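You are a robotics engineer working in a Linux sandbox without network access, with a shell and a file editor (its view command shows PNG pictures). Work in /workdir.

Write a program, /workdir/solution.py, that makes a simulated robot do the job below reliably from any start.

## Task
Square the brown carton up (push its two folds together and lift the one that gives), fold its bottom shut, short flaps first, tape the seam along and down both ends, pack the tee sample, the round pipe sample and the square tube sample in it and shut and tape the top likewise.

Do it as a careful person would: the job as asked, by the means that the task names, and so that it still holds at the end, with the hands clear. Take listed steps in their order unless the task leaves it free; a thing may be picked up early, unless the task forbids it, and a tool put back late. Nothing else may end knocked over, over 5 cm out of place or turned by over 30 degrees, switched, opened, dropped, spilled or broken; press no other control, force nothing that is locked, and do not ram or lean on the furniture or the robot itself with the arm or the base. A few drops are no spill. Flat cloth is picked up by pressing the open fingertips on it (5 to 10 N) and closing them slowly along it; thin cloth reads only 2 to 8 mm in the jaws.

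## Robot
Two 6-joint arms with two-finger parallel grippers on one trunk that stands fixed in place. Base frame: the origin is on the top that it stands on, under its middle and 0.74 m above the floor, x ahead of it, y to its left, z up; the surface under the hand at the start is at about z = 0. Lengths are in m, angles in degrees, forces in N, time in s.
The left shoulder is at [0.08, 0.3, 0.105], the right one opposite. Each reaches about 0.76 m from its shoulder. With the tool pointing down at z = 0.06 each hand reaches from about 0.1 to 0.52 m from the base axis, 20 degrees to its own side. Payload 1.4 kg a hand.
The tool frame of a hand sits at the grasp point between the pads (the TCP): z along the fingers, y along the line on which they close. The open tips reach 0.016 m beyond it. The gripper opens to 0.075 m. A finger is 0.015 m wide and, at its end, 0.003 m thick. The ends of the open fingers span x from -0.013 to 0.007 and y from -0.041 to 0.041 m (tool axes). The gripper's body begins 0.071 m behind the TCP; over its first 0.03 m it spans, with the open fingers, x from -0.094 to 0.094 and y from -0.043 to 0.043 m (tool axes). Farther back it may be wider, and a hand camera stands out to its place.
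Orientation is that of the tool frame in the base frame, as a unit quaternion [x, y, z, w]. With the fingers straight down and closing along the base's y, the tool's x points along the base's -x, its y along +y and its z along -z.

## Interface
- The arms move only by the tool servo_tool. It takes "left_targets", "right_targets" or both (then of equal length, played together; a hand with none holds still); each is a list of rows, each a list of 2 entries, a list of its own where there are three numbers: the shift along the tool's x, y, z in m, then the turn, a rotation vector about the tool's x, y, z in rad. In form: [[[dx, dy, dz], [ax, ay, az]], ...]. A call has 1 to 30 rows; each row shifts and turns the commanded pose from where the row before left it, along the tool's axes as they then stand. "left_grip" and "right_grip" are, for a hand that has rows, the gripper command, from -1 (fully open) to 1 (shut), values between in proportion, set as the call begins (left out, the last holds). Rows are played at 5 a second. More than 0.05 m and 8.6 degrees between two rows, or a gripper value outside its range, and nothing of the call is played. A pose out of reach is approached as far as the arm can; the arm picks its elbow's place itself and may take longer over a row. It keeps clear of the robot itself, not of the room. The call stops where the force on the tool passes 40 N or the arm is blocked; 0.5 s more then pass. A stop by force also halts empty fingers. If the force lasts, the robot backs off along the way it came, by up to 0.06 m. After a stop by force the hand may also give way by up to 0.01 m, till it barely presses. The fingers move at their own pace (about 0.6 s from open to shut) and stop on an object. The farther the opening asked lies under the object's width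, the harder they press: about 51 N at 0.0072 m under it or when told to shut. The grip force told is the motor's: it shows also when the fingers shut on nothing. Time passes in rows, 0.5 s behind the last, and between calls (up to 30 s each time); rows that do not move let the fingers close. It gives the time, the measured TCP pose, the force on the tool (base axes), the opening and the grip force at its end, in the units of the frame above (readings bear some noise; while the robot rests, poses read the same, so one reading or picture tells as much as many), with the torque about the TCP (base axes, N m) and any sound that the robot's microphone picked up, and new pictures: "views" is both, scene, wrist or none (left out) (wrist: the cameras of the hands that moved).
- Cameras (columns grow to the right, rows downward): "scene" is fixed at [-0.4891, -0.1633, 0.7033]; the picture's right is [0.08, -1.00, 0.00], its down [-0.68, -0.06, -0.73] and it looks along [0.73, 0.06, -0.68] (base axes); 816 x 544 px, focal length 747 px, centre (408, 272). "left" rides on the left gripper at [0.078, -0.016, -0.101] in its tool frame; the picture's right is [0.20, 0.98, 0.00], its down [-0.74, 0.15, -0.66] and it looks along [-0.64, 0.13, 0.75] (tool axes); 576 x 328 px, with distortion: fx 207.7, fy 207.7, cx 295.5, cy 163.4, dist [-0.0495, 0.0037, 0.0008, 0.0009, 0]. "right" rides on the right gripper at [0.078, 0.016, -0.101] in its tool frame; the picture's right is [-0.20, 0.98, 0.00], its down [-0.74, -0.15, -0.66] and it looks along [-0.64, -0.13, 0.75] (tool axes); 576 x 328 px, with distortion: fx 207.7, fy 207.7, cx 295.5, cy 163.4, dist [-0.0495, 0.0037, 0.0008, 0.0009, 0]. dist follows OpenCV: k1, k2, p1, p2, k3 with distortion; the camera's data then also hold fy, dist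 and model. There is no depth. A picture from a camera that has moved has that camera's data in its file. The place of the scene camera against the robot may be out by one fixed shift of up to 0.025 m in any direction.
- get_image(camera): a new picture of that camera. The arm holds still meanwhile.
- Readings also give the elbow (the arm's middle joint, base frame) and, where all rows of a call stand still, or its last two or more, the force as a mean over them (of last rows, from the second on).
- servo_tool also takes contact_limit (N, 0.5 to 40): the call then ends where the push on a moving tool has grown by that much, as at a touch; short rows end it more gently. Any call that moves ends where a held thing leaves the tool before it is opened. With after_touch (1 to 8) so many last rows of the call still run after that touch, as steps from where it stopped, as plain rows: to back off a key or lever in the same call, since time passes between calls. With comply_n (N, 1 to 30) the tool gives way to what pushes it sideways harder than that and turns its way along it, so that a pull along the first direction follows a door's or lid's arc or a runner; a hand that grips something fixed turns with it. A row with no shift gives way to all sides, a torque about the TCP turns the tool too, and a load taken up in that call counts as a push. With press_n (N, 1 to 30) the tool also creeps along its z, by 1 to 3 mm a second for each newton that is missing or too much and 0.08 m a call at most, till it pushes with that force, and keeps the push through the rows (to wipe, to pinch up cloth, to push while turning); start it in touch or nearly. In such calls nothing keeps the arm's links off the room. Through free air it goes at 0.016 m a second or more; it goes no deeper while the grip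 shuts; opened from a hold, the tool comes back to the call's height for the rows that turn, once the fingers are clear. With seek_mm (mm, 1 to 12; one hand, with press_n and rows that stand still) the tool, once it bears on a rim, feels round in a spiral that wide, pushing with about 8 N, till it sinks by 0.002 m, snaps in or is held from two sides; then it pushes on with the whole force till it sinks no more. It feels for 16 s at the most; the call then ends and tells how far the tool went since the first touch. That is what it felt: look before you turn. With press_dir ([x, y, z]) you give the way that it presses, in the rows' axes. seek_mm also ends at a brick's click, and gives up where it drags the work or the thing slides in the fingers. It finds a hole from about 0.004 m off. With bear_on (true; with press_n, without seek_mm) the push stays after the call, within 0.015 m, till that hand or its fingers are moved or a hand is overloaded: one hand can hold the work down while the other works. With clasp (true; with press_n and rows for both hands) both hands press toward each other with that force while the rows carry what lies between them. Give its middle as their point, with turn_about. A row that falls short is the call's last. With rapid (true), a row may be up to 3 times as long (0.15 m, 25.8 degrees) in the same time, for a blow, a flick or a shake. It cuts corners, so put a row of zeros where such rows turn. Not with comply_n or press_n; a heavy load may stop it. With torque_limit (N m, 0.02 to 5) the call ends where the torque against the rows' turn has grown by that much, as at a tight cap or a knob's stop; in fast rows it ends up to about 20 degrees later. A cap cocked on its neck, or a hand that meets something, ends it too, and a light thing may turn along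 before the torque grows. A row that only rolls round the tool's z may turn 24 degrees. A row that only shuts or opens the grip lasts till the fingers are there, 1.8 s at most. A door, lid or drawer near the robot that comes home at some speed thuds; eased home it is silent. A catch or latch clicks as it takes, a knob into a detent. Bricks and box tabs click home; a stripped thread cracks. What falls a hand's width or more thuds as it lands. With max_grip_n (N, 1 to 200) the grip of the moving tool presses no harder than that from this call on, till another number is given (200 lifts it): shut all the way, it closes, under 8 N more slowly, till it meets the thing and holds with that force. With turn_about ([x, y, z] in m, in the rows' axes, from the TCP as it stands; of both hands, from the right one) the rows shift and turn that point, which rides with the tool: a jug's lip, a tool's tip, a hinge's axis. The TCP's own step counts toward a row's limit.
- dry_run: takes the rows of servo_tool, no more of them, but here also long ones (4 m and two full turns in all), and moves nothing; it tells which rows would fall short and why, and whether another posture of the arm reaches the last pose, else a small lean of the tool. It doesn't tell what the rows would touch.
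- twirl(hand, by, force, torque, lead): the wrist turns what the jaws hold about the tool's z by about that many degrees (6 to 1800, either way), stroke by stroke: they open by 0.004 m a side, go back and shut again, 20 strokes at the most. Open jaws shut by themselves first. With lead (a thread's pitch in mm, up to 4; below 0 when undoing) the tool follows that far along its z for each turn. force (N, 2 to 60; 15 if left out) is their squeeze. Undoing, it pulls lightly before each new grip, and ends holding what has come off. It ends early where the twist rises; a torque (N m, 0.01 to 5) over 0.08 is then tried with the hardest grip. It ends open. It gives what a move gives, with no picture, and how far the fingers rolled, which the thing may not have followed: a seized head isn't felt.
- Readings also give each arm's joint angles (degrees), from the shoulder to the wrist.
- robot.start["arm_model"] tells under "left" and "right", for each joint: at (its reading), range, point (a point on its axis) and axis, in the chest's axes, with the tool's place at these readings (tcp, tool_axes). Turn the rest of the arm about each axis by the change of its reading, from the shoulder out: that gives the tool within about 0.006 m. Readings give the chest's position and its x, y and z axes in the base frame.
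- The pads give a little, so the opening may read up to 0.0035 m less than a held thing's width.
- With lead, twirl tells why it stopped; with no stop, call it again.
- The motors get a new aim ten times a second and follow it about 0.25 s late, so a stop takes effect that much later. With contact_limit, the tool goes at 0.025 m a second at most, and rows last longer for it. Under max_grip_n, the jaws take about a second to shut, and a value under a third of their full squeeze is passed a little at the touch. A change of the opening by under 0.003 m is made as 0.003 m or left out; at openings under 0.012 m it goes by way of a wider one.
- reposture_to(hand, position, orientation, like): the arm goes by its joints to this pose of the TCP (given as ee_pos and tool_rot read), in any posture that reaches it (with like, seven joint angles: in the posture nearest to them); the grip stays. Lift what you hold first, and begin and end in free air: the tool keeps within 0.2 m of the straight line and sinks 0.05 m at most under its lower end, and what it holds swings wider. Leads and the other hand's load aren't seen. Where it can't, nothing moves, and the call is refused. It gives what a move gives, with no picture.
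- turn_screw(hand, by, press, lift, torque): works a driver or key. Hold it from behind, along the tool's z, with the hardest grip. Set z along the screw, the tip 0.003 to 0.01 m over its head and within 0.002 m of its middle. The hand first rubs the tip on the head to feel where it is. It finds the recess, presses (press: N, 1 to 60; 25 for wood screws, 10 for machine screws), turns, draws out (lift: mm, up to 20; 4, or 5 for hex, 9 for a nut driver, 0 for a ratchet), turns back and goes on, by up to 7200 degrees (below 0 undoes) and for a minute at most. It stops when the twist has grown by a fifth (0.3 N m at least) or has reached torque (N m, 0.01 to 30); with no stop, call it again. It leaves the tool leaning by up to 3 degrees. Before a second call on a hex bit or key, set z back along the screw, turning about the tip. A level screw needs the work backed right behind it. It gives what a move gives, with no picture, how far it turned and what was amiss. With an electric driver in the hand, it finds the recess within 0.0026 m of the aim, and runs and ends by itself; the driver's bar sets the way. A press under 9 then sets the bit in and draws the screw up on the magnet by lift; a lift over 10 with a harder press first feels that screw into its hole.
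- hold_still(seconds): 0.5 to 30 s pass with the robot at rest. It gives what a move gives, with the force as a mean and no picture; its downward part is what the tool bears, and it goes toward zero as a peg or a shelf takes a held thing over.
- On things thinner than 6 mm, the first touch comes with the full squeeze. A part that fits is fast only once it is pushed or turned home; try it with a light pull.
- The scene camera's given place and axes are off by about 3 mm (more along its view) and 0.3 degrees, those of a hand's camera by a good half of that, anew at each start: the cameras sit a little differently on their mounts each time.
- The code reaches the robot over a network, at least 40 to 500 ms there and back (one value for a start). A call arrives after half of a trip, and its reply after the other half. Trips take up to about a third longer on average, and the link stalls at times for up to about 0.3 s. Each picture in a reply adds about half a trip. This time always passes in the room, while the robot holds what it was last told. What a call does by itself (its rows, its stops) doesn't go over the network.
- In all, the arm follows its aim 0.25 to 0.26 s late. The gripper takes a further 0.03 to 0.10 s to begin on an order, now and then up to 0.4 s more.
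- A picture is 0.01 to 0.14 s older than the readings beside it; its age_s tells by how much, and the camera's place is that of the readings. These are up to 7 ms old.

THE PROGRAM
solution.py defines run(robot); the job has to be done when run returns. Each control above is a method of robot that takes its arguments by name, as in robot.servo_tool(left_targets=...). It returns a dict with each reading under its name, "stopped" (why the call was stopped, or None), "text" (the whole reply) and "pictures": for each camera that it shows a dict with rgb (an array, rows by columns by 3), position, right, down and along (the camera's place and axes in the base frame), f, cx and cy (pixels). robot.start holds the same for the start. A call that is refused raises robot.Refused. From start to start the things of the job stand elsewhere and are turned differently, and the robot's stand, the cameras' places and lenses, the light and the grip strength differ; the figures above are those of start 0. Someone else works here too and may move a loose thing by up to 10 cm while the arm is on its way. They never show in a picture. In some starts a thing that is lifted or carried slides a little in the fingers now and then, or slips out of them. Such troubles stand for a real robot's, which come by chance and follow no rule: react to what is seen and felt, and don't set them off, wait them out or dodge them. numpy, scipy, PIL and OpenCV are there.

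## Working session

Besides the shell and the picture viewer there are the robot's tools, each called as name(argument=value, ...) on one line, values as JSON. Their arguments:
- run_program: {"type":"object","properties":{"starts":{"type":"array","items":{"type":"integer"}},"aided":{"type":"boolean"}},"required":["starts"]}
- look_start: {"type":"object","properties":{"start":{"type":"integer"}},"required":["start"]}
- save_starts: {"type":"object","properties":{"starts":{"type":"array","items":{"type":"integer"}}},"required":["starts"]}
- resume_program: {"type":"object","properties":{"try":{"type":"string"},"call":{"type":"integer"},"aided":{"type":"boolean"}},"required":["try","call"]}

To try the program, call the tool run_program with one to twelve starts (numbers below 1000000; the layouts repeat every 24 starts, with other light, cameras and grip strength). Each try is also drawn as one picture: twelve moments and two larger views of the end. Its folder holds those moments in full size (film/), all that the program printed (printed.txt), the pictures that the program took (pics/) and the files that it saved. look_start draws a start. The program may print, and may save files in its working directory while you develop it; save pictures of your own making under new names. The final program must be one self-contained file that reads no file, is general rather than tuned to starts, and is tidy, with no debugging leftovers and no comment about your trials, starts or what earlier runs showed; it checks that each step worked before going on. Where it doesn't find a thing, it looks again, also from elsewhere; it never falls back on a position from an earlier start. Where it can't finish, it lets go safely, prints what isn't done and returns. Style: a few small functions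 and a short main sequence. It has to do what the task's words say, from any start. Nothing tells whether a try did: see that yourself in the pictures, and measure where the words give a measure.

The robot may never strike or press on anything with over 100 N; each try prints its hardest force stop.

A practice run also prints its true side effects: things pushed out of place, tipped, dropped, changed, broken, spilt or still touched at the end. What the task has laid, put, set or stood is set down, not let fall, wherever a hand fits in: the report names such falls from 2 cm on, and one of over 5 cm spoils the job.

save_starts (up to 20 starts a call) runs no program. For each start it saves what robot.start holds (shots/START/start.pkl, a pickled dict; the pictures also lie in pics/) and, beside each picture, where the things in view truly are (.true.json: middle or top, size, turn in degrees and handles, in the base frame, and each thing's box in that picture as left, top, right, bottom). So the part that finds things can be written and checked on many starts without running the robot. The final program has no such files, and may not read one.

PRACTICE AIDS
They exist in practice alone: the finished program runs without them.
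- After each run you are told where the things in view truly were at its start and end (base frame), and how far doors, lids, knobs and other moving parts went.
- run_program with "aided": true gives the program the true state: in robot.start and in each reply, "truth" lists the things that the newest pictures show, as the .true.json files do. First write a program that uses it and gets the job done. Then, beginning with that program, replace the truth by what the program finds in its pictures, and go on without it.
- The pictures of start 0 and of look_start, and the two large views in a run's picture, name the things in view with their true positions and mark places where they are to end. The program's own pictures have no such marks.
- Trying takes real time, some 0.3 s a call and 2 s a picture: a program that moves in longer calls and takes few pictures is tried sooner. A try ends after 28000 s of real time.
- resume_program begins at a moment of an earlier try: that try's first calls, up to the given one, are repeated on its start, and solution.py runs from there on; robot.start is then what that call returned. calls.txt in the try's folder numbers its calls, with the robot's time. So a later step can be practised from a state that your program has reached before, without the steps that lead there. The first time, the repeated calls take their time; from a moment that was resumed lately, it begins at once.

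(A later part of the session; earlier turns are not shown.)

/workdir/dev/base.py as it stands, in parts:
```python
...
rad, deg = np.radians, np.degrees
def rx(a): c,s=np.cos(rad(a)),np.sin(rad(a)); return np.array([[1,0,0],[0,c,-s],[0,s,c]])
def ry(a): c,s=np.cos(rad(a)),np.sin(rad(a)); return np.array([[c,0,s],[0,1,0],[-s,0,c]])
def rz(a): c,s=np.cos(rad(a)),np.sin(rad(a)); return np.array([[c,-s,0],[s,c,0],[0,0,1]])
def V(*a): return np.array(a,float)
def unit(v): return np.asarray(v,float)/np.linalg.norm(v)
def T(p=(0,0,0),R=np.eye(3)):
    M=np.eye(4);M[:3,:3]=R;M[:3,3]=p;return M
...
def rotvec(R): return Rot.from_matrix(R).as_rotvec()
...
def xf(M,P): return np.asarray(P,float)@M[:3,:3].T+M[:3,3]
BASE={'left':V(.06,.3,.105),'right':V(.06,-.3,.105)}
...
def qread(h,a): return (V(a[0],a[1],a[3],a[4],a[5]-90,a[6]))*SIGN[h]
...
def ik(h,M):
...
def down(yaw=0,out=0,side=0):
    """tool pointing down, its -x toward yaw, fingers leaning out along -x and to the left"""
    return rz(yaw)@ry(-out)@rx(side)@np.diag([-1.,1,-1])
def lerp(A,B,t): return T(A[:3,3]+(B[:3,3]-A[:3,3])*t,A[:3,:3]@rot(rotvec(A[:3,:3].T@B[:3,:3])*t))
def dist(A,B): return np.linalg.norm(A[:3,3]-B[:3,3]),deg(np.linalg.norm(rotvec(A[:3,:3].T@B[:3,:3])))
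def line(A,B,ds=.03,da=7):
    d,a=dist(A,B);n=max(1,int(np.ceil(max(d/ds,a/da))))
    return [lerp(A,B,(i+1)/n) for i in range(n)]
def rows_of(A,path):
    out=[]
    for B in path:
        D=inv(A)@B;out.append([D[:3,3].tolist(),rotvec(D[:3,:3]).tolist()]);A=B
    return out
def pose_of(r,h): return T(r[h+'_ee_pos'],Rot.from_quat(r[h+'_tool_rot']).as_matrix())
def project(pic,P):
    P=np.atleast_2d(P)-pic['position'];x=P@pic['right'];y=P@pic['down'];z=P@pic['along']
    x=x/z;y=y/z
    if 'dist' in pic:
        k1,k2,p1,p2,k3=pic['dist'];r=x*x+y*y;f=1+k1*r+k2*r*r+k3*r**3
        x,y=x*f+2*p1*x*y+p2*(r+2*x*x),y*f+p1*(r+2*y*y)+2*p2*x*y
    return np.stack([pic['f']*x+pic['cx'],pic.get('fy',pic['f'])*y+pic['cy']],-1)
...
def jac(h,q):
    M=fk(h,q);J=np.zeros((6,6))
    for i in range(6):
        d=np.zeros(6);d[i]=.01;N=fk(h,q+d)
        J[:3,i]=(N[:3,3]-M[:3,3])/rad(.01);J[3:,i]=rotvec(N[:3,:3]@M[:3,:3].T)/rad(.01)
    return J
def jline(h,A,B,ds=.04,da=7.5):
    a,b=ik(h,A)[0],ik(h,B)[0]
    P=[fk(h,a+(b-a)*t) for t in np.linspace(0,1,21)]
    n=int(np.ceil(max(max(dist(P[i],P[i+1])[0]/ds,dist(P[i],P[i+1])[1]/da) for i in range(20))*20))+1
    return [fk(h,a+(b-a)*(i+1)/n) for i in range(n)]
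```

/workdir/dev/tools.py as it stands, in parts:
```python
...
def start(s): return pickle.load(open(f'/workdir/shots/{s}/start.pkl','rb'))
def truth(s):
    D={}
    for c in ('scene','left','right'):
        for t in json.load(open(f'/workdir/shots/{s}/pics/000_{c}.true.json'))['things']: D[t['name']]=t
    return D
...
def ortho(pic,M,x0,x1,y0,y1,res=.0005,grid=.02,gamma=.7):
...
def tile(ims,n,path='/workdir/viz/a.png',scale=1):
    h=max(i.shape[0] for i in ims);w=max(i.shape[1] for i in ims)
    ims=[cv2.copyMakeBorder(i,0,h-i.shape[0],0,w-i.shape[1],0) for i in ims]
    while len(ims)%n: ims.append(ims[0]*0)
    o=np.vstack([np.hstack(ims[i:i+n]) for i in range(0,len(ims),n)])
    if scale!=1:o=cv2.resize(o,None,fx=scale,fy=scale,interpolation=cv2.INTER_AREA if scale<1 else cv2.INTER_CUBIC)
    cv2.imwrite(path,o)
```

run_program(starts=[0])

```text
start 0: the program ran to its end; ended at 111 s after 38 calls; force stops 0; side effects: none; picture: runs/005_start0/film.png
truly, at the start (base frame, m): brown carton middle [0.103, -0.145, 0.002], turned -45.0 degrees; tee sample middle [0.693, -0.204, 0.018], turned -148.0 degrees; brown carton inside top [0.071, -0.176, 0.079], turned -45.0 degrees; round pipe sample middle [0.582, -0.17, 0.019], turned -133.0 degrees; square tube sample middle [0.753, -0.38, 0.015], turned 40.0 degrees; red tape gun middle [0.401, -0.41, 0.029], turned 50.0 degrees; brown carton back top flap middle [0.271, -0.188, 0.011], turned to 0.0 degrees (shut 90.0, open 0.0); brown carton back wall middle [0.209, -0.251, 0.011], turned to 178.0 degrees (shut 90.0, open 0.0); brown carton back bottom flap middle [0.146, -0.314, 0.011], turned to 0.0 degrees (shut 90.0, open 0.0); leaflet middle [0.404, 0.04, 0.133], turned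 -44.0 degrees; brown carton front top flap middle [0.165, -0.082, 0.002], turned to 0.0 degrees (shut 90.0, open 0.0); insulating tape middle [0.697, -0.477, 0.01], turned -51.0 degrees; brown carton left top flap middle [0.138, -0.06, 0.008], turned to 0.0 degrees (shut 90.0, open 0.0); brown carton left wall middle [0.078, -0.12, 0.008], turned to 2.0 degrees (shut 90.0, open 0.0); brown carton front bottom flap middle [0.04, -0.208, 0.002], turned to 0.0 degrees (shut 90.0, open 0.0); brown carton left bottom flap middle [0.018, -0.18, 0.008], turned to 0.0 degrees (shut 90.0, open 0.0)
truly, at the end (base frame, m): brown carton middle [0.103, -0.145, 0.002], turned -45.0 degrees; tee sample middle [0.693, -0.204, 0.018], turned -148.0 degrees; brown carton inside top [0.071, -0.176, 0.079], turned -45.0 degrees; round pipe sample middle [0.582, -0.17, 0.019], turned -133.0 degrees; square tube sample middle [0.753, -0.38, 0.015], turned 40.0 degrees; brown carton back bottom flap middle [0.146, -0.314, 0.011], turned to 0.0 degrees (shut 90.0, open 0.0); red tape gun middle [0.401, -0.41, 0.029], turned 50.0 degrees; brown carton back wall middle [0.209, -0.251, 0.011], turned to 178.0 degrees (shut 90.0, open 0.0); brown carton back top flap middle [0.271, -0.188, 0.011], turned to 0.0 degrees (shut 90.0, open 0.0); leaflet middle [0.404, 0.04, 0.133], turned -44.0 degrees; brown carton front bottom flap middle [0.04, -0.208, 0.002], turned to 0.0 degrees (shut 90.0, open 0.0); brown carton left bottom flap middle [0.018, -0.18, 0.008], turned to 0.0 degrees (shut 90.0, open 0.0); brown carton left wall middle [0.078, -0.12, 0.008], turned to 2.0 degrees (shut 90.0, open 0.0); brown carton front top flap middle [0.165, -0.082, 0.002], turned to 0.0 degrees (shut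 90.0, open 0.0); brown carton left top flap middle [0.138, -0.06, 0.008], turned to 0.0 degrees (shut 90.0, open 0.0)
truly, parts that move: brown carton back top flap turns from 90 (shut) to 0 (open) degrees: 0 at the start, 0 to 0 on the way, 0 at the end; brown carton back wall turns from 90 (shut) to 0 (open) degrees: 178 at the start, 178 to 178 on the way, 178 at the end; brown carton back bottom flap turns from 90 (shut) to 0 (open) degrees: 0 at the start, 0 to 0 on the way, 0 at the end; brown carton front top flap turns from 90 (shut) to 0 (open) degrees: 0 at the start, 0 to 0 on the way, 0 at the end; brown carton left top flap turns from 90 (shut) to 0 (open) degrees: 0 at the start, 0 to 0 on the way, 0 at the end; brown carton left wall turns from 90 (shut) to 0 (open) degrees: 2 at the start, 2 to 2 on the way, 2 at the end; brown carton front bottom flap turns from 90 (shut) to 0 (open) degrees: 0 at the start, 0 to 0 on the way, 0 at the end; brown carton left bottom flap turns from 90 (shut) to 0 (open) degrees: 0 at the start, 0 to 0 on the way, 0 at the end
 -0.02] None
press t 95.2 p [ 0.2401 -0.4238  0.0457] err [ 2.1 -0.5  6.1] [-0.35 -0.38  0.15] F [-1.2, -0.5, 3.7] [-0.03, 0.13, 0.01] None
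press t 96.6 p [ 0.2409 -0.4243  0.0384] err [ 2.9 -1.   5.8] [-0.38 -0.49  0.15] F [0.2, 0.7, 3.4] [-0.02, 0.12, 0.01] None
press t 97.9 p [ 0.2409 -0.4243  0.0308] err [ 2.9 -1.   5.2] [-0.24 -0.41  0.15] F [0.0, -0.3, 3.9] [0.0, 0.12, -0.01] None
press t 99.2 p [ 0.2409 -0.4243  0.0237] err [ 2.9 -1.   5.1] [-0.24 -0.41  0.15] F [0.6, -0.7, 3.4] [0.0, 0.09, 0.02] None
press t 100.5 p [ 0.2398 -0.4242  0.0167] err [ 1.8 -0.9  5.1] [-0.38 -0.49  0.15] F [-0.3, -1.0, 3.2] [-0.01, 0.13, 0.02] None
press t 101.9 p [ 0.2405 -0.4241  0.0159] err [ 2.5 -0.8 11.3] [-0.3  -0.63  0.15] F [1.2, -1.0, 9.9] [0.03, 0.04, -0.04] None
press t 103.2 p [ 0.2405 -0.4241  0.0155] err [ 2.5 -0.8 17.9] [-0.41 -0.6   0.15] F [1.2, -2.0, 15.6] [0.05, -0.01, -0.01] None
press t 104.5 p [ 0.2407 -0.4242  0.0152] err [ 2.7 -0.9 24.6] [-0.41 -0.6   0.15] F [1.0, -1.7, 20.9] [0.01, -0.04, -0.01] None
press t 105.9 p [ 0.2396 -0.4234  0.0141] err [ 1.6 -0.1 30.5] [-0.34 -0.38  0.26] F [0.9, -1.8, 25.4] [-0.01, -0.08, -0.01] None
up t 108.0 p [ 0.2368 -0.4206  0.0778] err [-1.2  2.7 -5.8] [0.64 0.88 0.2 ] F [-0.8, -1.6, -3.4] [-0.09, -0.07, 0.05] None
short t 109.3 p [ 0.2412 -0.4244  0.1508] err [  3.2  -1.1 -82.8] [ 0.24  0.4  -0.  ] F [0.4, 1.1, -2.9] [-0.14, -0.02, -0.03] None
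time: 109.3
left_ee_pos: [0.3088, 0.2931, 0.1789]
left_tool_rot: [-0.001, 0.968, -0.011, 0.251]
left_wrist_force: [-0.5, 0.1, 0.1]
left_moment: [-0.03, -0.01, -0.01]
left_finger_gap: 0.0749
left_gripper_force: 0.0
left_joint angles: [0.9, -21.0, 0.0, 111.2, 60.8, 89.3, 1.2]
left_elbow: [-0.0141, 0.301, 0.352]
right_ee_pos: [0.2412, -0.4244, 0.1508]
right_tool_rot: [0.291, 0.955, 0.004, -0.055]
right_wrist_force: [0.4, 1.1, -2.9]
right_moment: [-0.14, -0.02, -0.03]
right_finger_gap: 0.0
right_gripper_force: 36.1
right_joint angles: [-33.6, 3.8, 0.0, 96.3, 86.1, 91.3, 0.4]
right_elbow: [0.091, -0.321, 0.3679]
right hand out of reach, approached as far as the arm can: row 3 (row 3: joint 4 at its end (1 is at the shoulder); short by 0.014 m and 0.0 degrees)
right joints allow a turn about the tool's z of: [60.0, -60.0]
chest position: [0.0001, -0.0001, 0.105]
chest axes: [[1.0, 0.0, 0.0], [0.0, 1.0, 0.0], [0.0, 0.0, 1.0]]
down t 111.1 p [ 0.2378 -0.4215  0.1102] err [-3.4  2.9  9.4] [0.25 0.4  0.1 ] F [4.7, -3.5, 3.2] [-0.02, 0.09, 0.01] None
```

```bash
cd /workdir/runs/005_start0; grep -v '^left\|^right_\|^chest\|^$' printed.txt | cut -c1-200 | sed -n '15,32p'; python3 - <<'E'
import sys;sys.path.insert(0,'/workdir/dev')
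from tools import *
L=pickle.load(open('log.pkl','rb'))
E=[];Tq=[]
for tag,h,c,r in L:
    if tag!='free':continue
    q=qread(h,r[h+'_joint angles']);qc=ik(h,c)[0];W=np.r_[r.get(h+'_mean force',r[h+'_wrist_force']),r[h+'_moment']]
    t=jac(h,q).T@W;E.append(rad(q-qc));Tq.append(t);print((q-qc).round(2),t.round(2),r['stopped'])
E=np.array(E);Tq=np.array(Tq)
for j in range(6): print(j,np.polyfit(E[:,j],Tq[:,j],1),np.corrcoef(E[:,j],Tq[:,j])[0,1])
tile([r['pictures']['scene']['rgb'][:,:,::-1] for tag,h,c,r in L if tag=='show'],2)
E
```

```text
show t 63.8 p [-0.1013 -0.5797  0.4997] err [ -1.7398  -3.3337 -12.8245] [ 1.96 -1.77 -0.45] F [2.4, -0.4, -6.4] [0.11, -0.09, -0.1] None
show t 68.0 p [-0.0644 -0.602   0.5472] err [-2.945  -3.6337 -9.3245] [ 1.88 -0.17 -0.33] F [1.7, -1.9, -0.8] [0.11, -0.03, -0.07] None
show t 74.7 p [-0.1402 -0.5557  0.5491] err [-2.5347 -1.3337 -7.4245] [ 0.72 -1.37 -0.18] F [1.8, -2.5, 3.0] [0.09, -0.12, -0.09] None
show t 78.8 p [-0.2104 -0.4684  0.371 ] err [ -0.0867 -12.3345  19.717 ] [2.47 8.08 8.03] F [1.9, -1.5, 2.5] [-0.01, 0.14, 0.11] None
back t 82.8 p [ 0.2287 -0.5503  0.1715] err [ -4.8224  50.2497 -27.3941] [2.62 5.1  6.85] F [0.4, -0.4, 3.6] [0.07, 0.13, 0.06] None
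above t 85.5 p [ 0.2402 -0.4238  0.0324] err [-29.8  56.2 -27.6] [2.28 5.27 6.24] F [-0.2, -0.5, 3.7] [-0.01, 0.12, 0.1] None
touch t 87.8 p [ 0.238  -0.4233  0.0166] err [-32.   56.7  36.6] [2.32 5.38 6.1 ] F [-0.8, 0.2, 1.6] [-0.12, -0.04, 0.0] stopped in row 7 (right hand): the force on the tool changed by as much as was 
time: 87.8
right joints allow a turn about the tool's z of: [120.0, -120.0]
stopped in row 7 (right hand): the force on the tool changed by as much as was asked; the commanded pose now lies on the row's line, as far along as the tool got
still t 89.1 p [ 0.2381 -0.4227  0.0165] err [ 0.1  0.6 -0.1] [ 0.01 -0.01  0.14] F [-0.4, -0.6, 0.8] [-0.01, -0.1, 0.0] None
up t 90.8 p [ 0.2359 -0.4213  0.039 ] err [-2.1  2.  -7.6] [0.67 0.99 0.2 ] F [-1.3, 0.7, -3.9] [-0.15, -0.03, 0.0] None
up t 92.4 p [ 0.2367 -0.4211  0.07  ] err [-1.3  2.2 -6.6] [0.53 0.92 0.21] F [-1.9, 0.3, -4.2] [-0.14, -0.1, 0.01] None
up t 93.9 p [ 0.2397 -0.4236  0.0521] err [ 1.7 -0.3  5.5] [-0.35 -0.38  0.15] F [0.4, 0.2, 2.9] [0.0, 0.13, -0.02] None
press t 95.2 p [ 0.2401 -0.4238  0.0457] err [ 2.1 -0.5  6.1] [-0.35 -0.38  0.15] F [-1.2, -0.5, 3.7] [-0.03, 0.13, 0.01] None
press t 96.6 p [ 0.2409 -0.4243  0.0384] err [ 2.9 -1.   5.8] [-0.38 -0.49  0.15] F [0.2, 0.7, 3.4] [-0.02, 0.12, 0.01] None
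press t 97.9 p [ 0.2409 -0.4243  0.0308] err [ 2.9 -1.   5.2] [-0.24 -0.41  0.15] F [0.0, -0.3, 3.9] [0.0, 0.12, -0.01] None
press t 99.2 p [ 0.2409 -0.4243  0.0237] err [ 2.9 -1.   5.1] [-0.24 -0.41  0.15] F [0.6, -0.7, 3.4] [0.0, 0.09, 0.02] None
[ 0.08 -0.09  0.68  1.67 -1.03 -0.7 ] [ 0.66  1.41  1.78  1.19 -0.28 -0.29] None
[ 0.2  -0.98 -0.79 -0.85  0.01  0.41] [ 0.62 -1.01 -0.94 -0.42  0.05  0.08] None
[-0.34  0.26 -0.84  1.22 -0.72 -0.66] [-0.47 -1.14 -2.33 -1.46  0.   -0.12] None
[ 0.52 -0.51  0.79  1.39  1.14 -0.89] [ 0.24  1.68  3.12  2.44  0.07 -0.3 ] None
[-0.22  0.55 -0.73 -0.64 -0.15 -0.58] [-0.06 -0.84 -2.47 -1.86  0.16  0.06] None
[-0.51  0.44  0.82  1.33  0.56  0.56] [-0.64  1.74  2.22  1.45  0.26  0.17] None
[ 0.85 -0.78 -0.85  1.41 -0.35 -0.14] [ 0.42 -1.27 -1.17 -0.36 -0.09 -0.19] None
[-0.66  1.08 -0.19 -0.51  0.78 -0.77] [-0.45  1.22  1.33  0.49  0.52 -0.25] None
[ 0.36 -0.81 -1.68  2.13 -0.95  0.96] [ 0.69 -1.47 -1.48 -0.58 -0.04 -0.15] None
[-0.47  0.49  0.64 -0.92  1.04  0.44] [-0.43  1.75  2.28  1.27  0.34  0.22] None
[-0.17 -0.64  1.13  0.88 -0.47 -0.76] [-0.46  0.87  1.62  1.28  0.17 -0.19] None
[ 0.13 -1.38  0.07  0.83 -1.21 -0.99] [ 0.4  -1.83 -1.8  -0.88 -0.18  0.04] None
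[-0.42 -0.88 -0.9  -0.86 -0.02 -0.72] [-0.2  -1.11 -0.79 -0.32  0.11 -0.04] None
[-0.34  1.1  -1.54 -0.87  0.67  0.66] [-0.45 -1.05 -2.83 -2.26  0.22  0.36] None
0 [51.7646  0.0555] 0.8040088543307056
1 [40.8694  0.0359] 0.4097198029065371
2 [107.435    0.3489] 0.8475336107954082
3 [22.2353 -0.1743] 0.31823824705759585
4 [11.9042  0.1027] 0.774361796545824
5 [ 9.9883 -0.0036] 0.5825218784039998
```

View /workdir/viz/a.png

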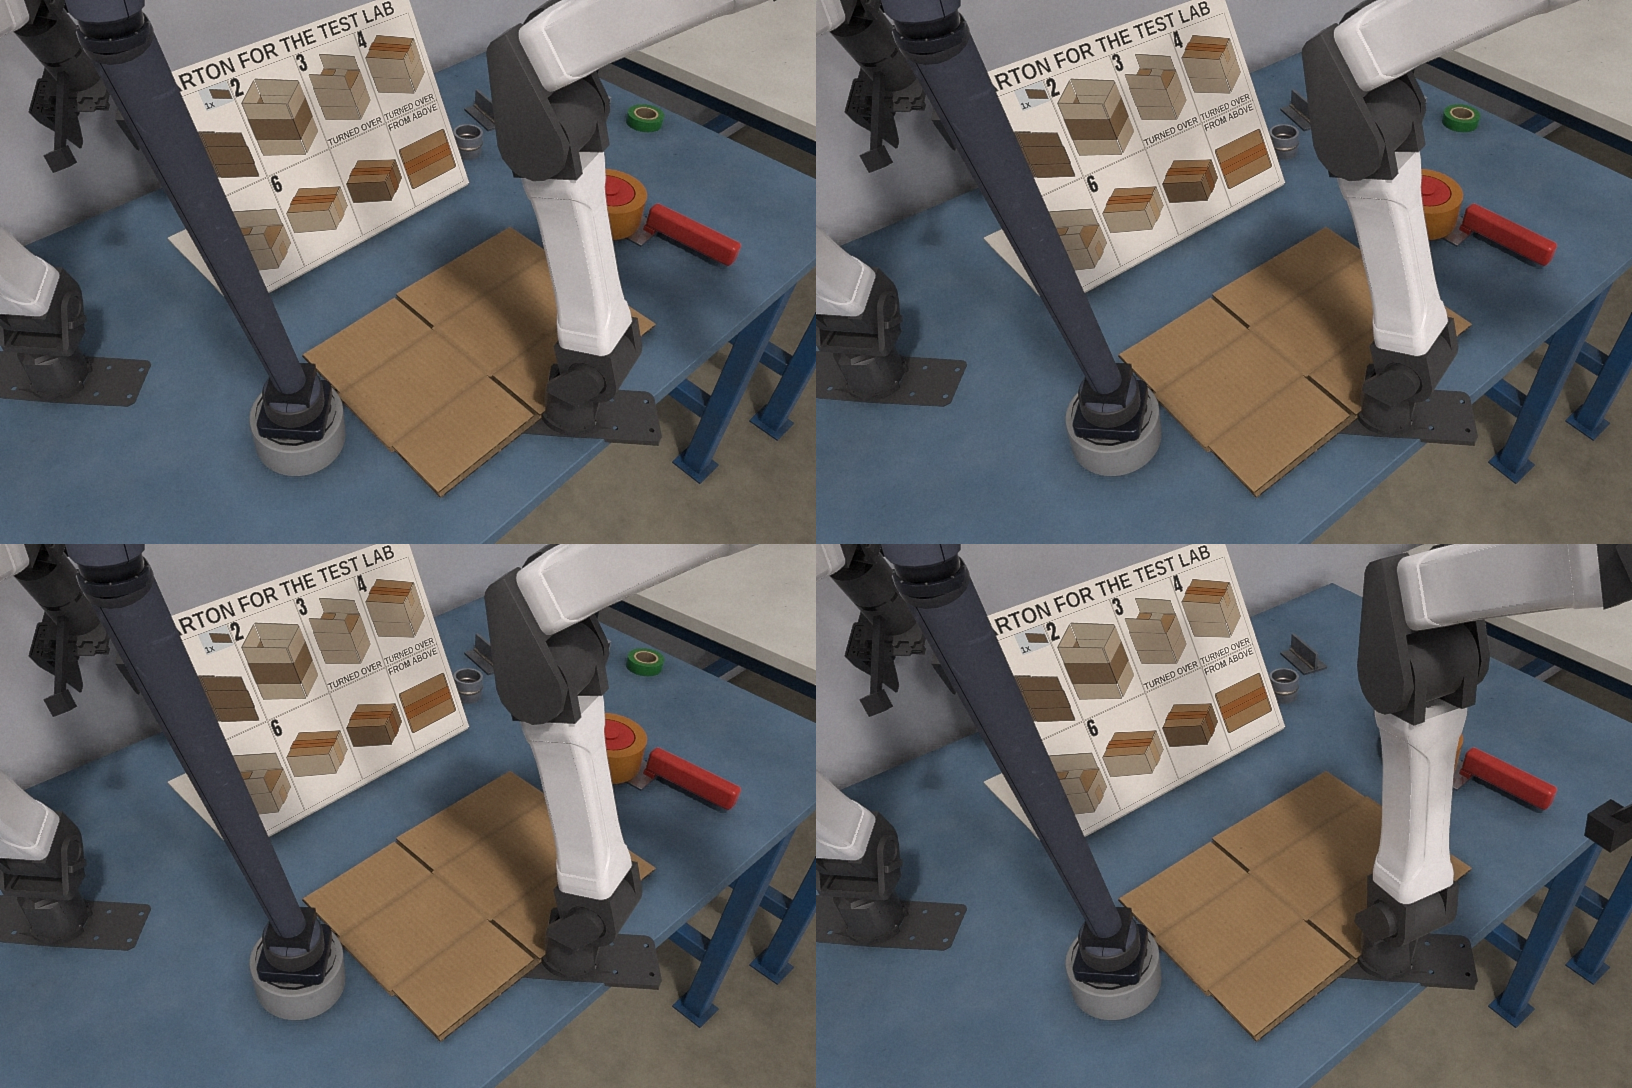

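```bash
cd /workdir; cat > dev/motion.py <<'E'
class Bot:
    def __init__(s,robot,cmd=None):
        s.robot=robot;s.r=robot.start;s.log=[];s.truth={}
        s.cmd=cmd or {h:pose_of(s.r,h) for h in BASE}
        s.note(s.r)
    def note(s,r):
        for t in r.get('truth',[]) or []: s.truth[t['name']]=t
    def pose(s,h): return pose_of(s.r,h)
    def force(s,h): return np.array(s.r.get(h+'_mean force',s.r[h+'_wrist_force']))
    def play(s,paths,grip=None,tag='',views='none',**kw):
        n=max(len(p) for p in paths.values())
        paths={h:list(p)+[p[-1]]*(n-len(p)) for h,p in paths.items()}
        for h,p in paths.items():
            m=min(ik(h,M)[1] for M in p)
            if m<0: print('!!! out of reach',h,tag,round(m,1),ik(h,min(p,key=lambda M:ik(h,M)[1]))[0].round(0))
        for i in range(0,n,30):
            a={h+'_targets':rows_of(s.cmd[h],p[i:i+30]) for h,p in paths.items()}
            if grip and i==0: a.update({h+'_grip':g for h,g in grip.items()})
            s.r=r=s.robot.servo_tool(views=views if i+30>=n else 'none',**a,**kw);s.note(r)
            short=[l for l in r['text'].split('\n') if 'out of reach' in l or 'stopped' in l or 'short' in l or 'sound' in l or 'heard' in l or 'clear' in l]
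            if short: print('   >>',short)
            bad=r['stopped'] or any('reach' in l or 'short' in l for l in short)
            for h,p in paths.items():
                if bad:
                    P=[s.cmd[h]]+p[i:i+30];M=s.pose(h);F=[lerp(A,B,t) for A,B in zip(P,P[1:]) for t in np.linspace(0,1,11)]
                    s.cmd[h]=min(F,key=lambda N:dist(N,M)[0]+.002*dist(N,M)[1])
                else: s.cmd[h]=p[i:i+30][-1]
            if bad: break
        s.log.append((tag,{h:m.copy() for h,m in s.cmd.items()},r))
        if tag: print(f'{tag} t{r["time"]}',*[f'| {h[0]} p{(s.pose(h)[:3,3]*1000).round(0)} e{((s.pose(h)-s.cmd[h])[:3,3]*1000).round(0)} a{deg(rotvec(s.pose(h)[:3,:3]@s.cmd[h][:3,:3].T)).round(1)} F{s.force(h).round(1)} g{r[h+"_finger_gap"]*1000:.1f}' for h in paths])
        return not bad
    def move(s,h,g,tag='',ds=.03,da=7,wait=0,grip=None,**kw):
        return s.play({h:line(s.cmd[h],g,ds,da)+[g]*wait},None if grip is None else {h:grip},tag,**kw)
    def swing(s,h,g,tag='',wait=0,grip=None,**kw):
        return s.play({h:jline(h,s.cmd[h],g)+[g]*wait},None if grip is None else {h:grip},tag,**kw)
    def grip(s,h,g,tag='',**kw): return s.play({h:[s.cmd[h]]*4},{h:g},tag,**kw)
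    def settle(s,h,g,n=2,tag=''):
        for i in range(n):
            M=s.pose(h);d,a=dist(M,g)
            if d<.0015 and a<.8: break
            s.move(h,T(s.cmd[h][:3,3]+g[:3,3]-M[:3,3],g[:3,:3]@M[:3,:3].T@s.cmd[h][:3,:3]),wait=1,tag=tag)
    def look(s,cam='scene'):
        r=s.robot.get_image(camera=cam);s.note(r);s.log.append(('look',None,r));return r['pictures'][cam]
    def save(s):
        pickle.dump(s.log,open('log.pkl','wb'));print('\n'+' '*2500)
def shift(M,*d): return T(M[:3,3]+V(*d),M[:3,:3])
def frame(z,x):
    z=unit(z);x=unit(np.asarray(x,float)-z*(z@np.asarray(x,float)));return np.stack([x,np.cross(z,x),z],1)
E
cat > dev/p3.py <<'E'
def run(robot):
    b=Bot(robot);h='right';pic=robot.start['pictures']['scene']
    b.swing(h,T((.3,-.3,.25),down(0,30)))
    p=V(.16,-.06,.22);al=unit(p-pic['position']);z=unit(V(.1,1,0)-al*(al@V(.1,1,0)));up=np.cross(al,z)
    p=V(.2,-.1,.2);z=unit(-pic['down']*-1+V(0,.5,0));z=unit(z-al*(al@z))
    for zz,pp in ((V(-.0,1,-.1),V(.2,-.0,.25)),):
      for x in (V(0,0,-1),V(-.7,0,-.7),V(.7,0,-.7),V(-1,0,0)):
        g=T(pp,frame(zz,x));print(ik(h,g))
        if ik(h,g)[1]>0: b.swing(h,g,'show',wait=2,views='scene')
    b.grip(h,1,'show',views='both')
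    b.swing(h,T((.3,-.4,.16),down(-20,10)),grip=-1)
    t=b.truth['red tape gun'];G=T((*t['centre'][:2],0),rz(t['yaw']))
    g=G@T((-.045,-.014,.02),down(0,0));print(ik(h,g))
    b.swing(h,shift(g,0,0,.08),'above',wait=1,views='wrist');b.settle(h,shift(g,0,0,.08))
    b.move(h,g,'at',wait=1);b.settle(h,g,tag='s');b.grip(h,1,'grip',views='both')
    b.move(h,shift(g,0,0,.03),'lift',ds=.005,wait=3,views='both');print(b.truth['red tape gun'])
    b.move(h,shift(g,0,0,.1),'lift',ds=.01,wait=3,views='both');print(b.truth['red tape gun'])
    b.play({h:[b.cmd[h]]*25},tag='wait',views='both');print(b.truth['red tape gun'])
    g2=T((.3,-.35,.2),rz(0)@rx(60)@down(20,0));print(ik(h,g2))
    b.swing(h,g2,'tilt',wait=3,views='both');print(b.truth['red tape gun'])
    b.swing(h,shift(g,0,0,.1),'back',wait=3,views='both');print(b.truth['red tape gun'])
    b.save()
E
cat dev/base.py dev/motion.py dev/p3.py > solution.py; python3 - <<'E'
exec(open('/workdir/solution.py').read())
for x in (V(0,0,-1),V(-.7,0,-.7),V(.7,0,-.7),V(-1,0,0)):
  print(ik('right',T((.2,0,.25),frame((0,1,-.1),x))))
print(ik('right',T((.3,-.35,.2),rz(0)@rx(60)@down(20,0))))
E
```

```text
(array([ 44.7747, -34.1698, 138.543 ,  -6.2924, -44.9394,  -5.727 ]), np.float64(36.45700842529476))
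(array([ 38.7945, -28.015 , 138.3716, -11.2882, -50.8531,  38.0862]), np.float64(36.6283676499277))
(array([ 51.6668, -40.1463, 143.9105,  -6.4991, -38.1087, -49.6411]), np.float64(31.089471648745644))
(array([ 36.1711, -24.2047, 143.3414, -19.5201, -53.4417,  82.2498]), np.float64(31.65862985250385))
(array([-33.5391,  26.2073,  75.7848, 121.7482, -46.2066, -72.9728]), np.float64(-33.74818835407321))
```

```bash
cd /workdir; sed -i 's/g2=T((.3,-.35,.2),rz(0)@rx(60)@down(20,0))/g2=T((.45,-.3,.22),rz(0)@ry(-70)@down(30,0))/' dev/p3.py; cat dev/base.py dev/motion.py dev/p3.py > solution.py; python3 - <<'E'
exec(open('/workdir/solution.py').read())
print(ik('right',T((.45,-.3,.22),rz(0)@ry(-70)@down(30,0))))
E
```

```text
(array([  5.0947, -20.7723, 127.6593,   3.186 ,   4.7867, -28.2534]), np.float64(47.34067972043505))
```

run_program(starts=[0], aided=true)

```text
start 0: the program ran to its end; ended at 58 s after 19 calls; force stops 0; side effects: lab tape gun is still touched; picture: runs/006_start0/film.png
truly, at the start (base frame, m): brown carton middle [0.103, -0.145, 0.002], turned -45.0 degrees; tee sample middle [0.693, -0.204, 0.018], turned -148.0 degrees; brown carton inside top [0.071, -0.176, 0.079], turned -45.0 degrees; round pipe sample middle [0.582, -0.17, 0.019], turned -133.0 degrees; square tube sample middle [0.753, -0.38, 0.015], turned 40.0 degrees; red tape gun middle [0.401, -0.41, 0.029], turned 50.0 degrees; brown carton back top flap middle [0.271, -0.188, 0.011], turned to 0.0 degrees (shut 90.0, open 0.0); brown carton back wall middle [0.209, -0.251, 0.011], turned to 178.0 degrees (shut 90.0, open 0.0); brown carton back bottom flap middle [0.146, -0.314, 0.011], turned to 0.0 degrees (shut 90.0, open 0.0); leaflet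 middle [0.404, 0.04, 0.133], turned -44.0 degrees; brown carton front top flap middle [0.165, -0.082, 0.002], turned to 0.0 degrees (shut 90.0, open 0.0); insulating tape middle [0.697, -0.477, 0.01], turned -51.0 degrees; brown carton left top flap middle [0.138, -0.06, 0.008], turned to 0.0 degrees (shut 90.0, open 0.0); brown carton left wall middle [0.078, -0.12, 0.008], turned to 2.0 degrees (shut 90.0, open 0.0); brown carton front bottom flap middle [0.04, -0.208, 0.002], turned to 0.0 degrees (shut 90.0, open 0.0); brown carton left bottom flap middle [0.018, -0.18, 0.008], turned to 0.0 degrees (shut 90.0, open 0.0)
truly, at the end (base frame, m): brown carton middle [0.103, -0.145, 0.002], turned -45.0 degrees; tee sample middle [0.693, -0.204, 0.018], turned -148.0 degrees; brown carton inside top [0.071, -0.176, 0.079], turned -45.0 degrees; round pipe sample middle [0.582, -0.17, 0.019], turned -133.0 degrees; square tube sample middle [0.753, -0.38, 0.015], turned 40.0 degrees; red tape gun middle [0.403, -0.395, 0.111], turned 54.0 degrees; brown carton right wall middle [0.234, -0.276, 0.004], turned to 2.0 degrees (shut 90.0, open 0.0); brown carton right bottom flap middle [0.173, -0.336, 0.004], turned to -0.0 degrees (shut 90.0, open 0.0); brown carton right top flap middle [0.293, -0.216, 0.004], turned to -0.0 degrees (shut 90.0, open 0.0); brown carton back wall middle [0.209, -0.251, 0.011], turned to 178.0 degrees (shut 90.0, open 0.0); leaflet middle [0.404, 0.04, 0.133], turned -44.0 degrees; brown carton back bottom flap middle [0.146, -0.314, 0.011], turned to 0.0 degrees (shut 90.0, open 0.0); brown carton back top flap middle [0.271, -0.188, 0.011], turned to 0.0 degrees (shut 90.0, open 0.0); insulating tape middle [0.697, -0.477, 0.01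], turned -51.0 degrees; brown carton left top flap middle [0.138, -0.06, 0.008], turned to 0.0 degrees (shut 90.0, open 0.0); brown carton front bottom flap middle [0.04, -0.208, 0.002], turned to 0.0 degrees (shut 90.0, open 0.0)
truly, parts that move: brown carton back top flap turns from 90 (shut) to 0 (open) degrees: 0 at the start, 0 to 0 on the way, 0 at the end; brown carton back wall turns from 90 (shut) to 0 (open) degrees: 178 at the start, 178 to 178 on the way, 178 at the end; brown carton back bottom flap turns from 90 (shut) to 0 (open) degrees: 0 at the start, 0 to 0 on the way, 0 at the end; brown carton front top flap turns from 90 (shut) to 0 (open) degrees: 0 at the start, 0 to 0 on the way, 0 at the end; brown carton left top flap turns from 90 (shut) to 0 (open) degrees: 0 at the start, 0 to 0 on the way, 0 at the end; brown carton left wall turns from 90 (shut) to 0 (open) degrees: 2 at the start, 2 to 2 on the way, 2 at the end; brown carton front bottom flap turns from 90 (shut) to 0 (open) degrees: 0 at the start, 0 to 0 on the way, 0 at the end; brown carton left bottom flap turns from 90 (shut) to 0 (open) degrees: 0 at the start, 0 to 0 on the way, 0 at the end
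```

```bash
cd /workdir/runs/006_start0; cut -c1-200 printed.txt | grep -v '^ *$'; python3 - <<'E'
import sys;sys.path.insert(0,'/workdir/dev')
from tools import *
L=pickle.load(open('log.pkl','rb'))
ims=[]
for tag,c,r in L:
    if tag=='show':
        p=r['pictures']['scene'];M=pose_of(r,'right');im=p['rgb'][:,:,::-1].copy();im=(255*(im/255.)**.6).astype(np.uint8)
        u,v=project(p,xf(M,(0,0,-.08)))[0].astype(int);u0,v0=max(u-130,0),max(v-130,0)
        im=cv2.resize(im[v0:v0+260,u0:u0+260],None,fx=2,fy=2,interpolation=cv2.INTER_CUBIC)
        for P,col in (((0,0,0),(0,0,255)),((.078,.016,-.101),(0,255,0)),((-.044,0,-.071),(255,0,0)),((-.044,0,-.1663),(255,255,0))):
            cv2.circle(im,tuple(((project(p,xf(M,P))[0]-(u0,v0))*2).astype(int)),3,col,-1)
        ims.append(im)
tile(ims,3)
E
```

```text
(array([ 44.7747, -34.1698, 138.543 ,  -6.2924, -44.9394,  -5.727 ]), np.float64(36.45700842529476))
show t6.2 | r p[206.   1. 251.] e[6. 1. 1.] a[-0.6  1.3 -1.3] F[3.8 1.9 4. ] g74.9
(array([ 38.7945, -28.015 , 138.3716, -11.2882, -50.8531,  38.0862]), np.float64(36.6283676499277))
show t9.1 | r p[200.   0. 253.] e[0. 0. 3.] a[-0.2 -0.8 -0.5] F[-1.8  1.3  2.6] g74.9
(array([ 51.6668, -40.1463, 143.9105,  -6.4991, -38.1087, -49.6411]), np.float64(31.089471648745644))
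show t13.1 | r p[202.   3. 258.] e[3. 3. 8.] a[ 1.1 -0.1 -0. ] F[4.7 1.6 3. ] g74.9
(array([ 36.1711, -24.2047, 143.3414, -19.5201, -53.4417,  82.2498]), np.float64(31.65862985250385))
show t18.4 | r p[198.   1. 248.] e[-2.  1. -2.] a[-0.6 -0.4 -0.2] F[-3.7 -0.   0.8] g74.9
show t20.5 | r p[198.   1. 248.] e[-2.  1. -2.] a[-0.6 -0.1 -0.2] F[-2.6  0.4  0.6] g0.0
(array([-18.8361,  25.3132,  97.7435,  56.9433,  -0.    , -68.8361]), np.float64(31.056676128001186))
above t28.1 | r p[ 378. -451.  100.] e[-5.  2. -0.] a[ 0.5 -0.3 -1.4] F[-8.8  2.3 -4.2] g74.9
at t32.0 | r p[ 375. -452.   33.] e[-8.  2. 13.] a[0.3 1.3 0.3] F[ 1.4 -1.4  5.9] g74.9
s t33.2 | r p[ 375. -453.   31.] e[-15.   2.  24.] a[0.2 2.6 0.6] F[-1.  -1.6 11.6] g74.9
s t34.3 | r p[ 375. -453.   30.] e[-23.   3.  34.] a[0.2 4.  0.8] F[-3.  -1.8 16.1] g74.9
grip t36.2 | r p[ 390. -458.   24.] e[-8. -2. 28.] a[-0.9  0.6  0.5] F[-3.7  0.  14.4] g32.3
lift t40.2 | r p[ 378. -452.   38.] e[ -5.   1. -13.] a[ 0.7  1.3 -1. ] F[-5.   1.4 -7.1] g21.8
{'name': 'red tape gun', 'centre': [0.403, -0.394, 0.037], 'size': [0.307, 0.125, 0.058], 'yaw': 53.0, 'tilt': 3, 'foot_top_z': [0.0, 0.074], 'handles': [[0.36, -0.479, 0.042]]}
lift t43.4 | r p[ 380. -454.   98.] e[ -3.  -0. -22.] a[ 0.6  3.1 -0.9] F[-1.8  0.1 -8.7] g21.8
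{'name': 'red tape gun', 'centre': [0.405, -0.396, 0.096], 'size': [0.307, 0.125, 0.058], 'yaw': 53.0, 'tilt': 5, 'foot_top_z': [0.054, 0.138], 'handles': [[0.362, -0.481, 0.102]]}
wait t49.4 | r p[ 380. -454.   99.] e[ -3.  -0. -21.] a[ 0.6  2.8 -0.8] F[-1.8  0.1 -8.7] g21.8
{'name': 'red tape gun', 'centre': [0.405, -0.396, 0.097], 'size': [0.307, 0.125, 0.058], 'yaw': 53.0, 'tilt': 4, 'foot_top_z': [0.056, 0.139], 'handles': [[0.363, -0.481, 0.103]]}
(array([  5.0947, -20.7723, 127.6593,   3.186 ,   4.7867, -28.2534]), np.float64(47.34067972043505))
tilt t53.3 | r p[ 438. -302.  182.] e[-12.  -3. -38.] a[-1.9  9.1  0.7] F[ 6.2 -1.3  0.3] g21.8
{'name': 'red tape gun', 'centre': [0.457, -0.255, 0.212], 'size': [0.307, 0.125, 0.058], 'yaw': 53.0, 'tilt': 59, 'foot_top_z': [0.061, 0.363], 'handles': [[0.42, -0.324, 0.158]]}
back t57.3 | r p[ 378. -454.  114.] e[-4. -0. -6.] a[-1.2  1.5 -0.6] F[-9.2  4.1 -8.4] g21.8
{'name': 'red tape gun', 'centre': [0.403, -0.395, 0.111], 'size': [0.307, 0.125, 0.058], 'yaw': 54.0, 'tilt': 5, 'foot_top_z': [0.068, 0.154], 'handles': [[0.362, -0.48, 0.12]]}
```

View /workdir/viz/a.png

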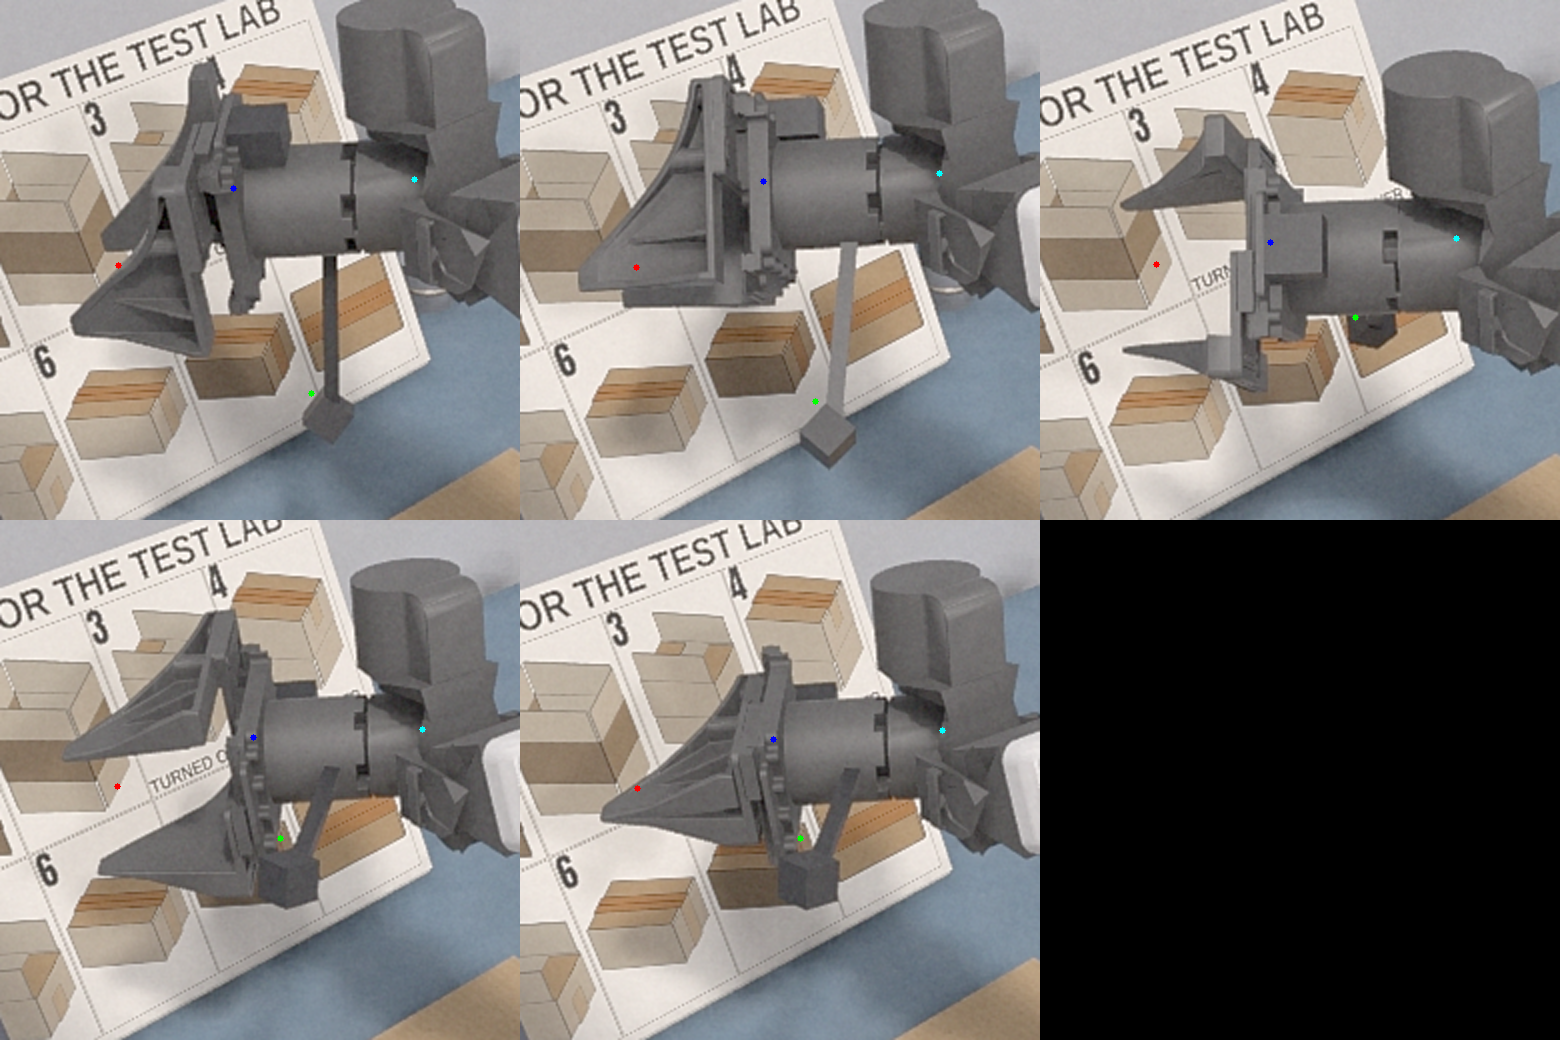

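```bash
cd /workdir; python3 - <<'E'
import sys;sys.path.insert(0,'/workdir/dev')
from tools import *
ims=[]
for s in (15,22,12,9):
    p=start(s)['pictures']['scene'];yaw=-45 if s!=22 else -90
    im=ortho(p,T((0,0,0),rz(yaw)),-.6,1.1,-.45,.65,res=.002,grid=.1)
    t=truth(s)
    for n in ('leaflet','red tape gun'):
        c=rz(-yaw)@np.array(t[n]['centre']);a=t[n]['yaw']-yaw;sx,sy=t[n]['size'][:2]
        P=np.array([c+rz(a)@V(i*sx/2,j*sy/2,0) for i,j in((1,1),(1,-1),(-1,-1),(-1,1))])
        cv2.polylines(im,[np.c_[(P[:,0]+.6)/.002,(.65-P[:,1])/.002].astype(np.int32)],True,(255,0,255))
    for P in (BASE['left'],BASE['right'],V(0,0,0)):
        c=rz(-yaw)@P;cv2.circle(im,(int((c[0]+.6)/.002),int((.65-c[1])/.002)),4,(0,0,255),-1)
    ims.append(im)
tile(ims,2)
E
```

```text
(no output)
```

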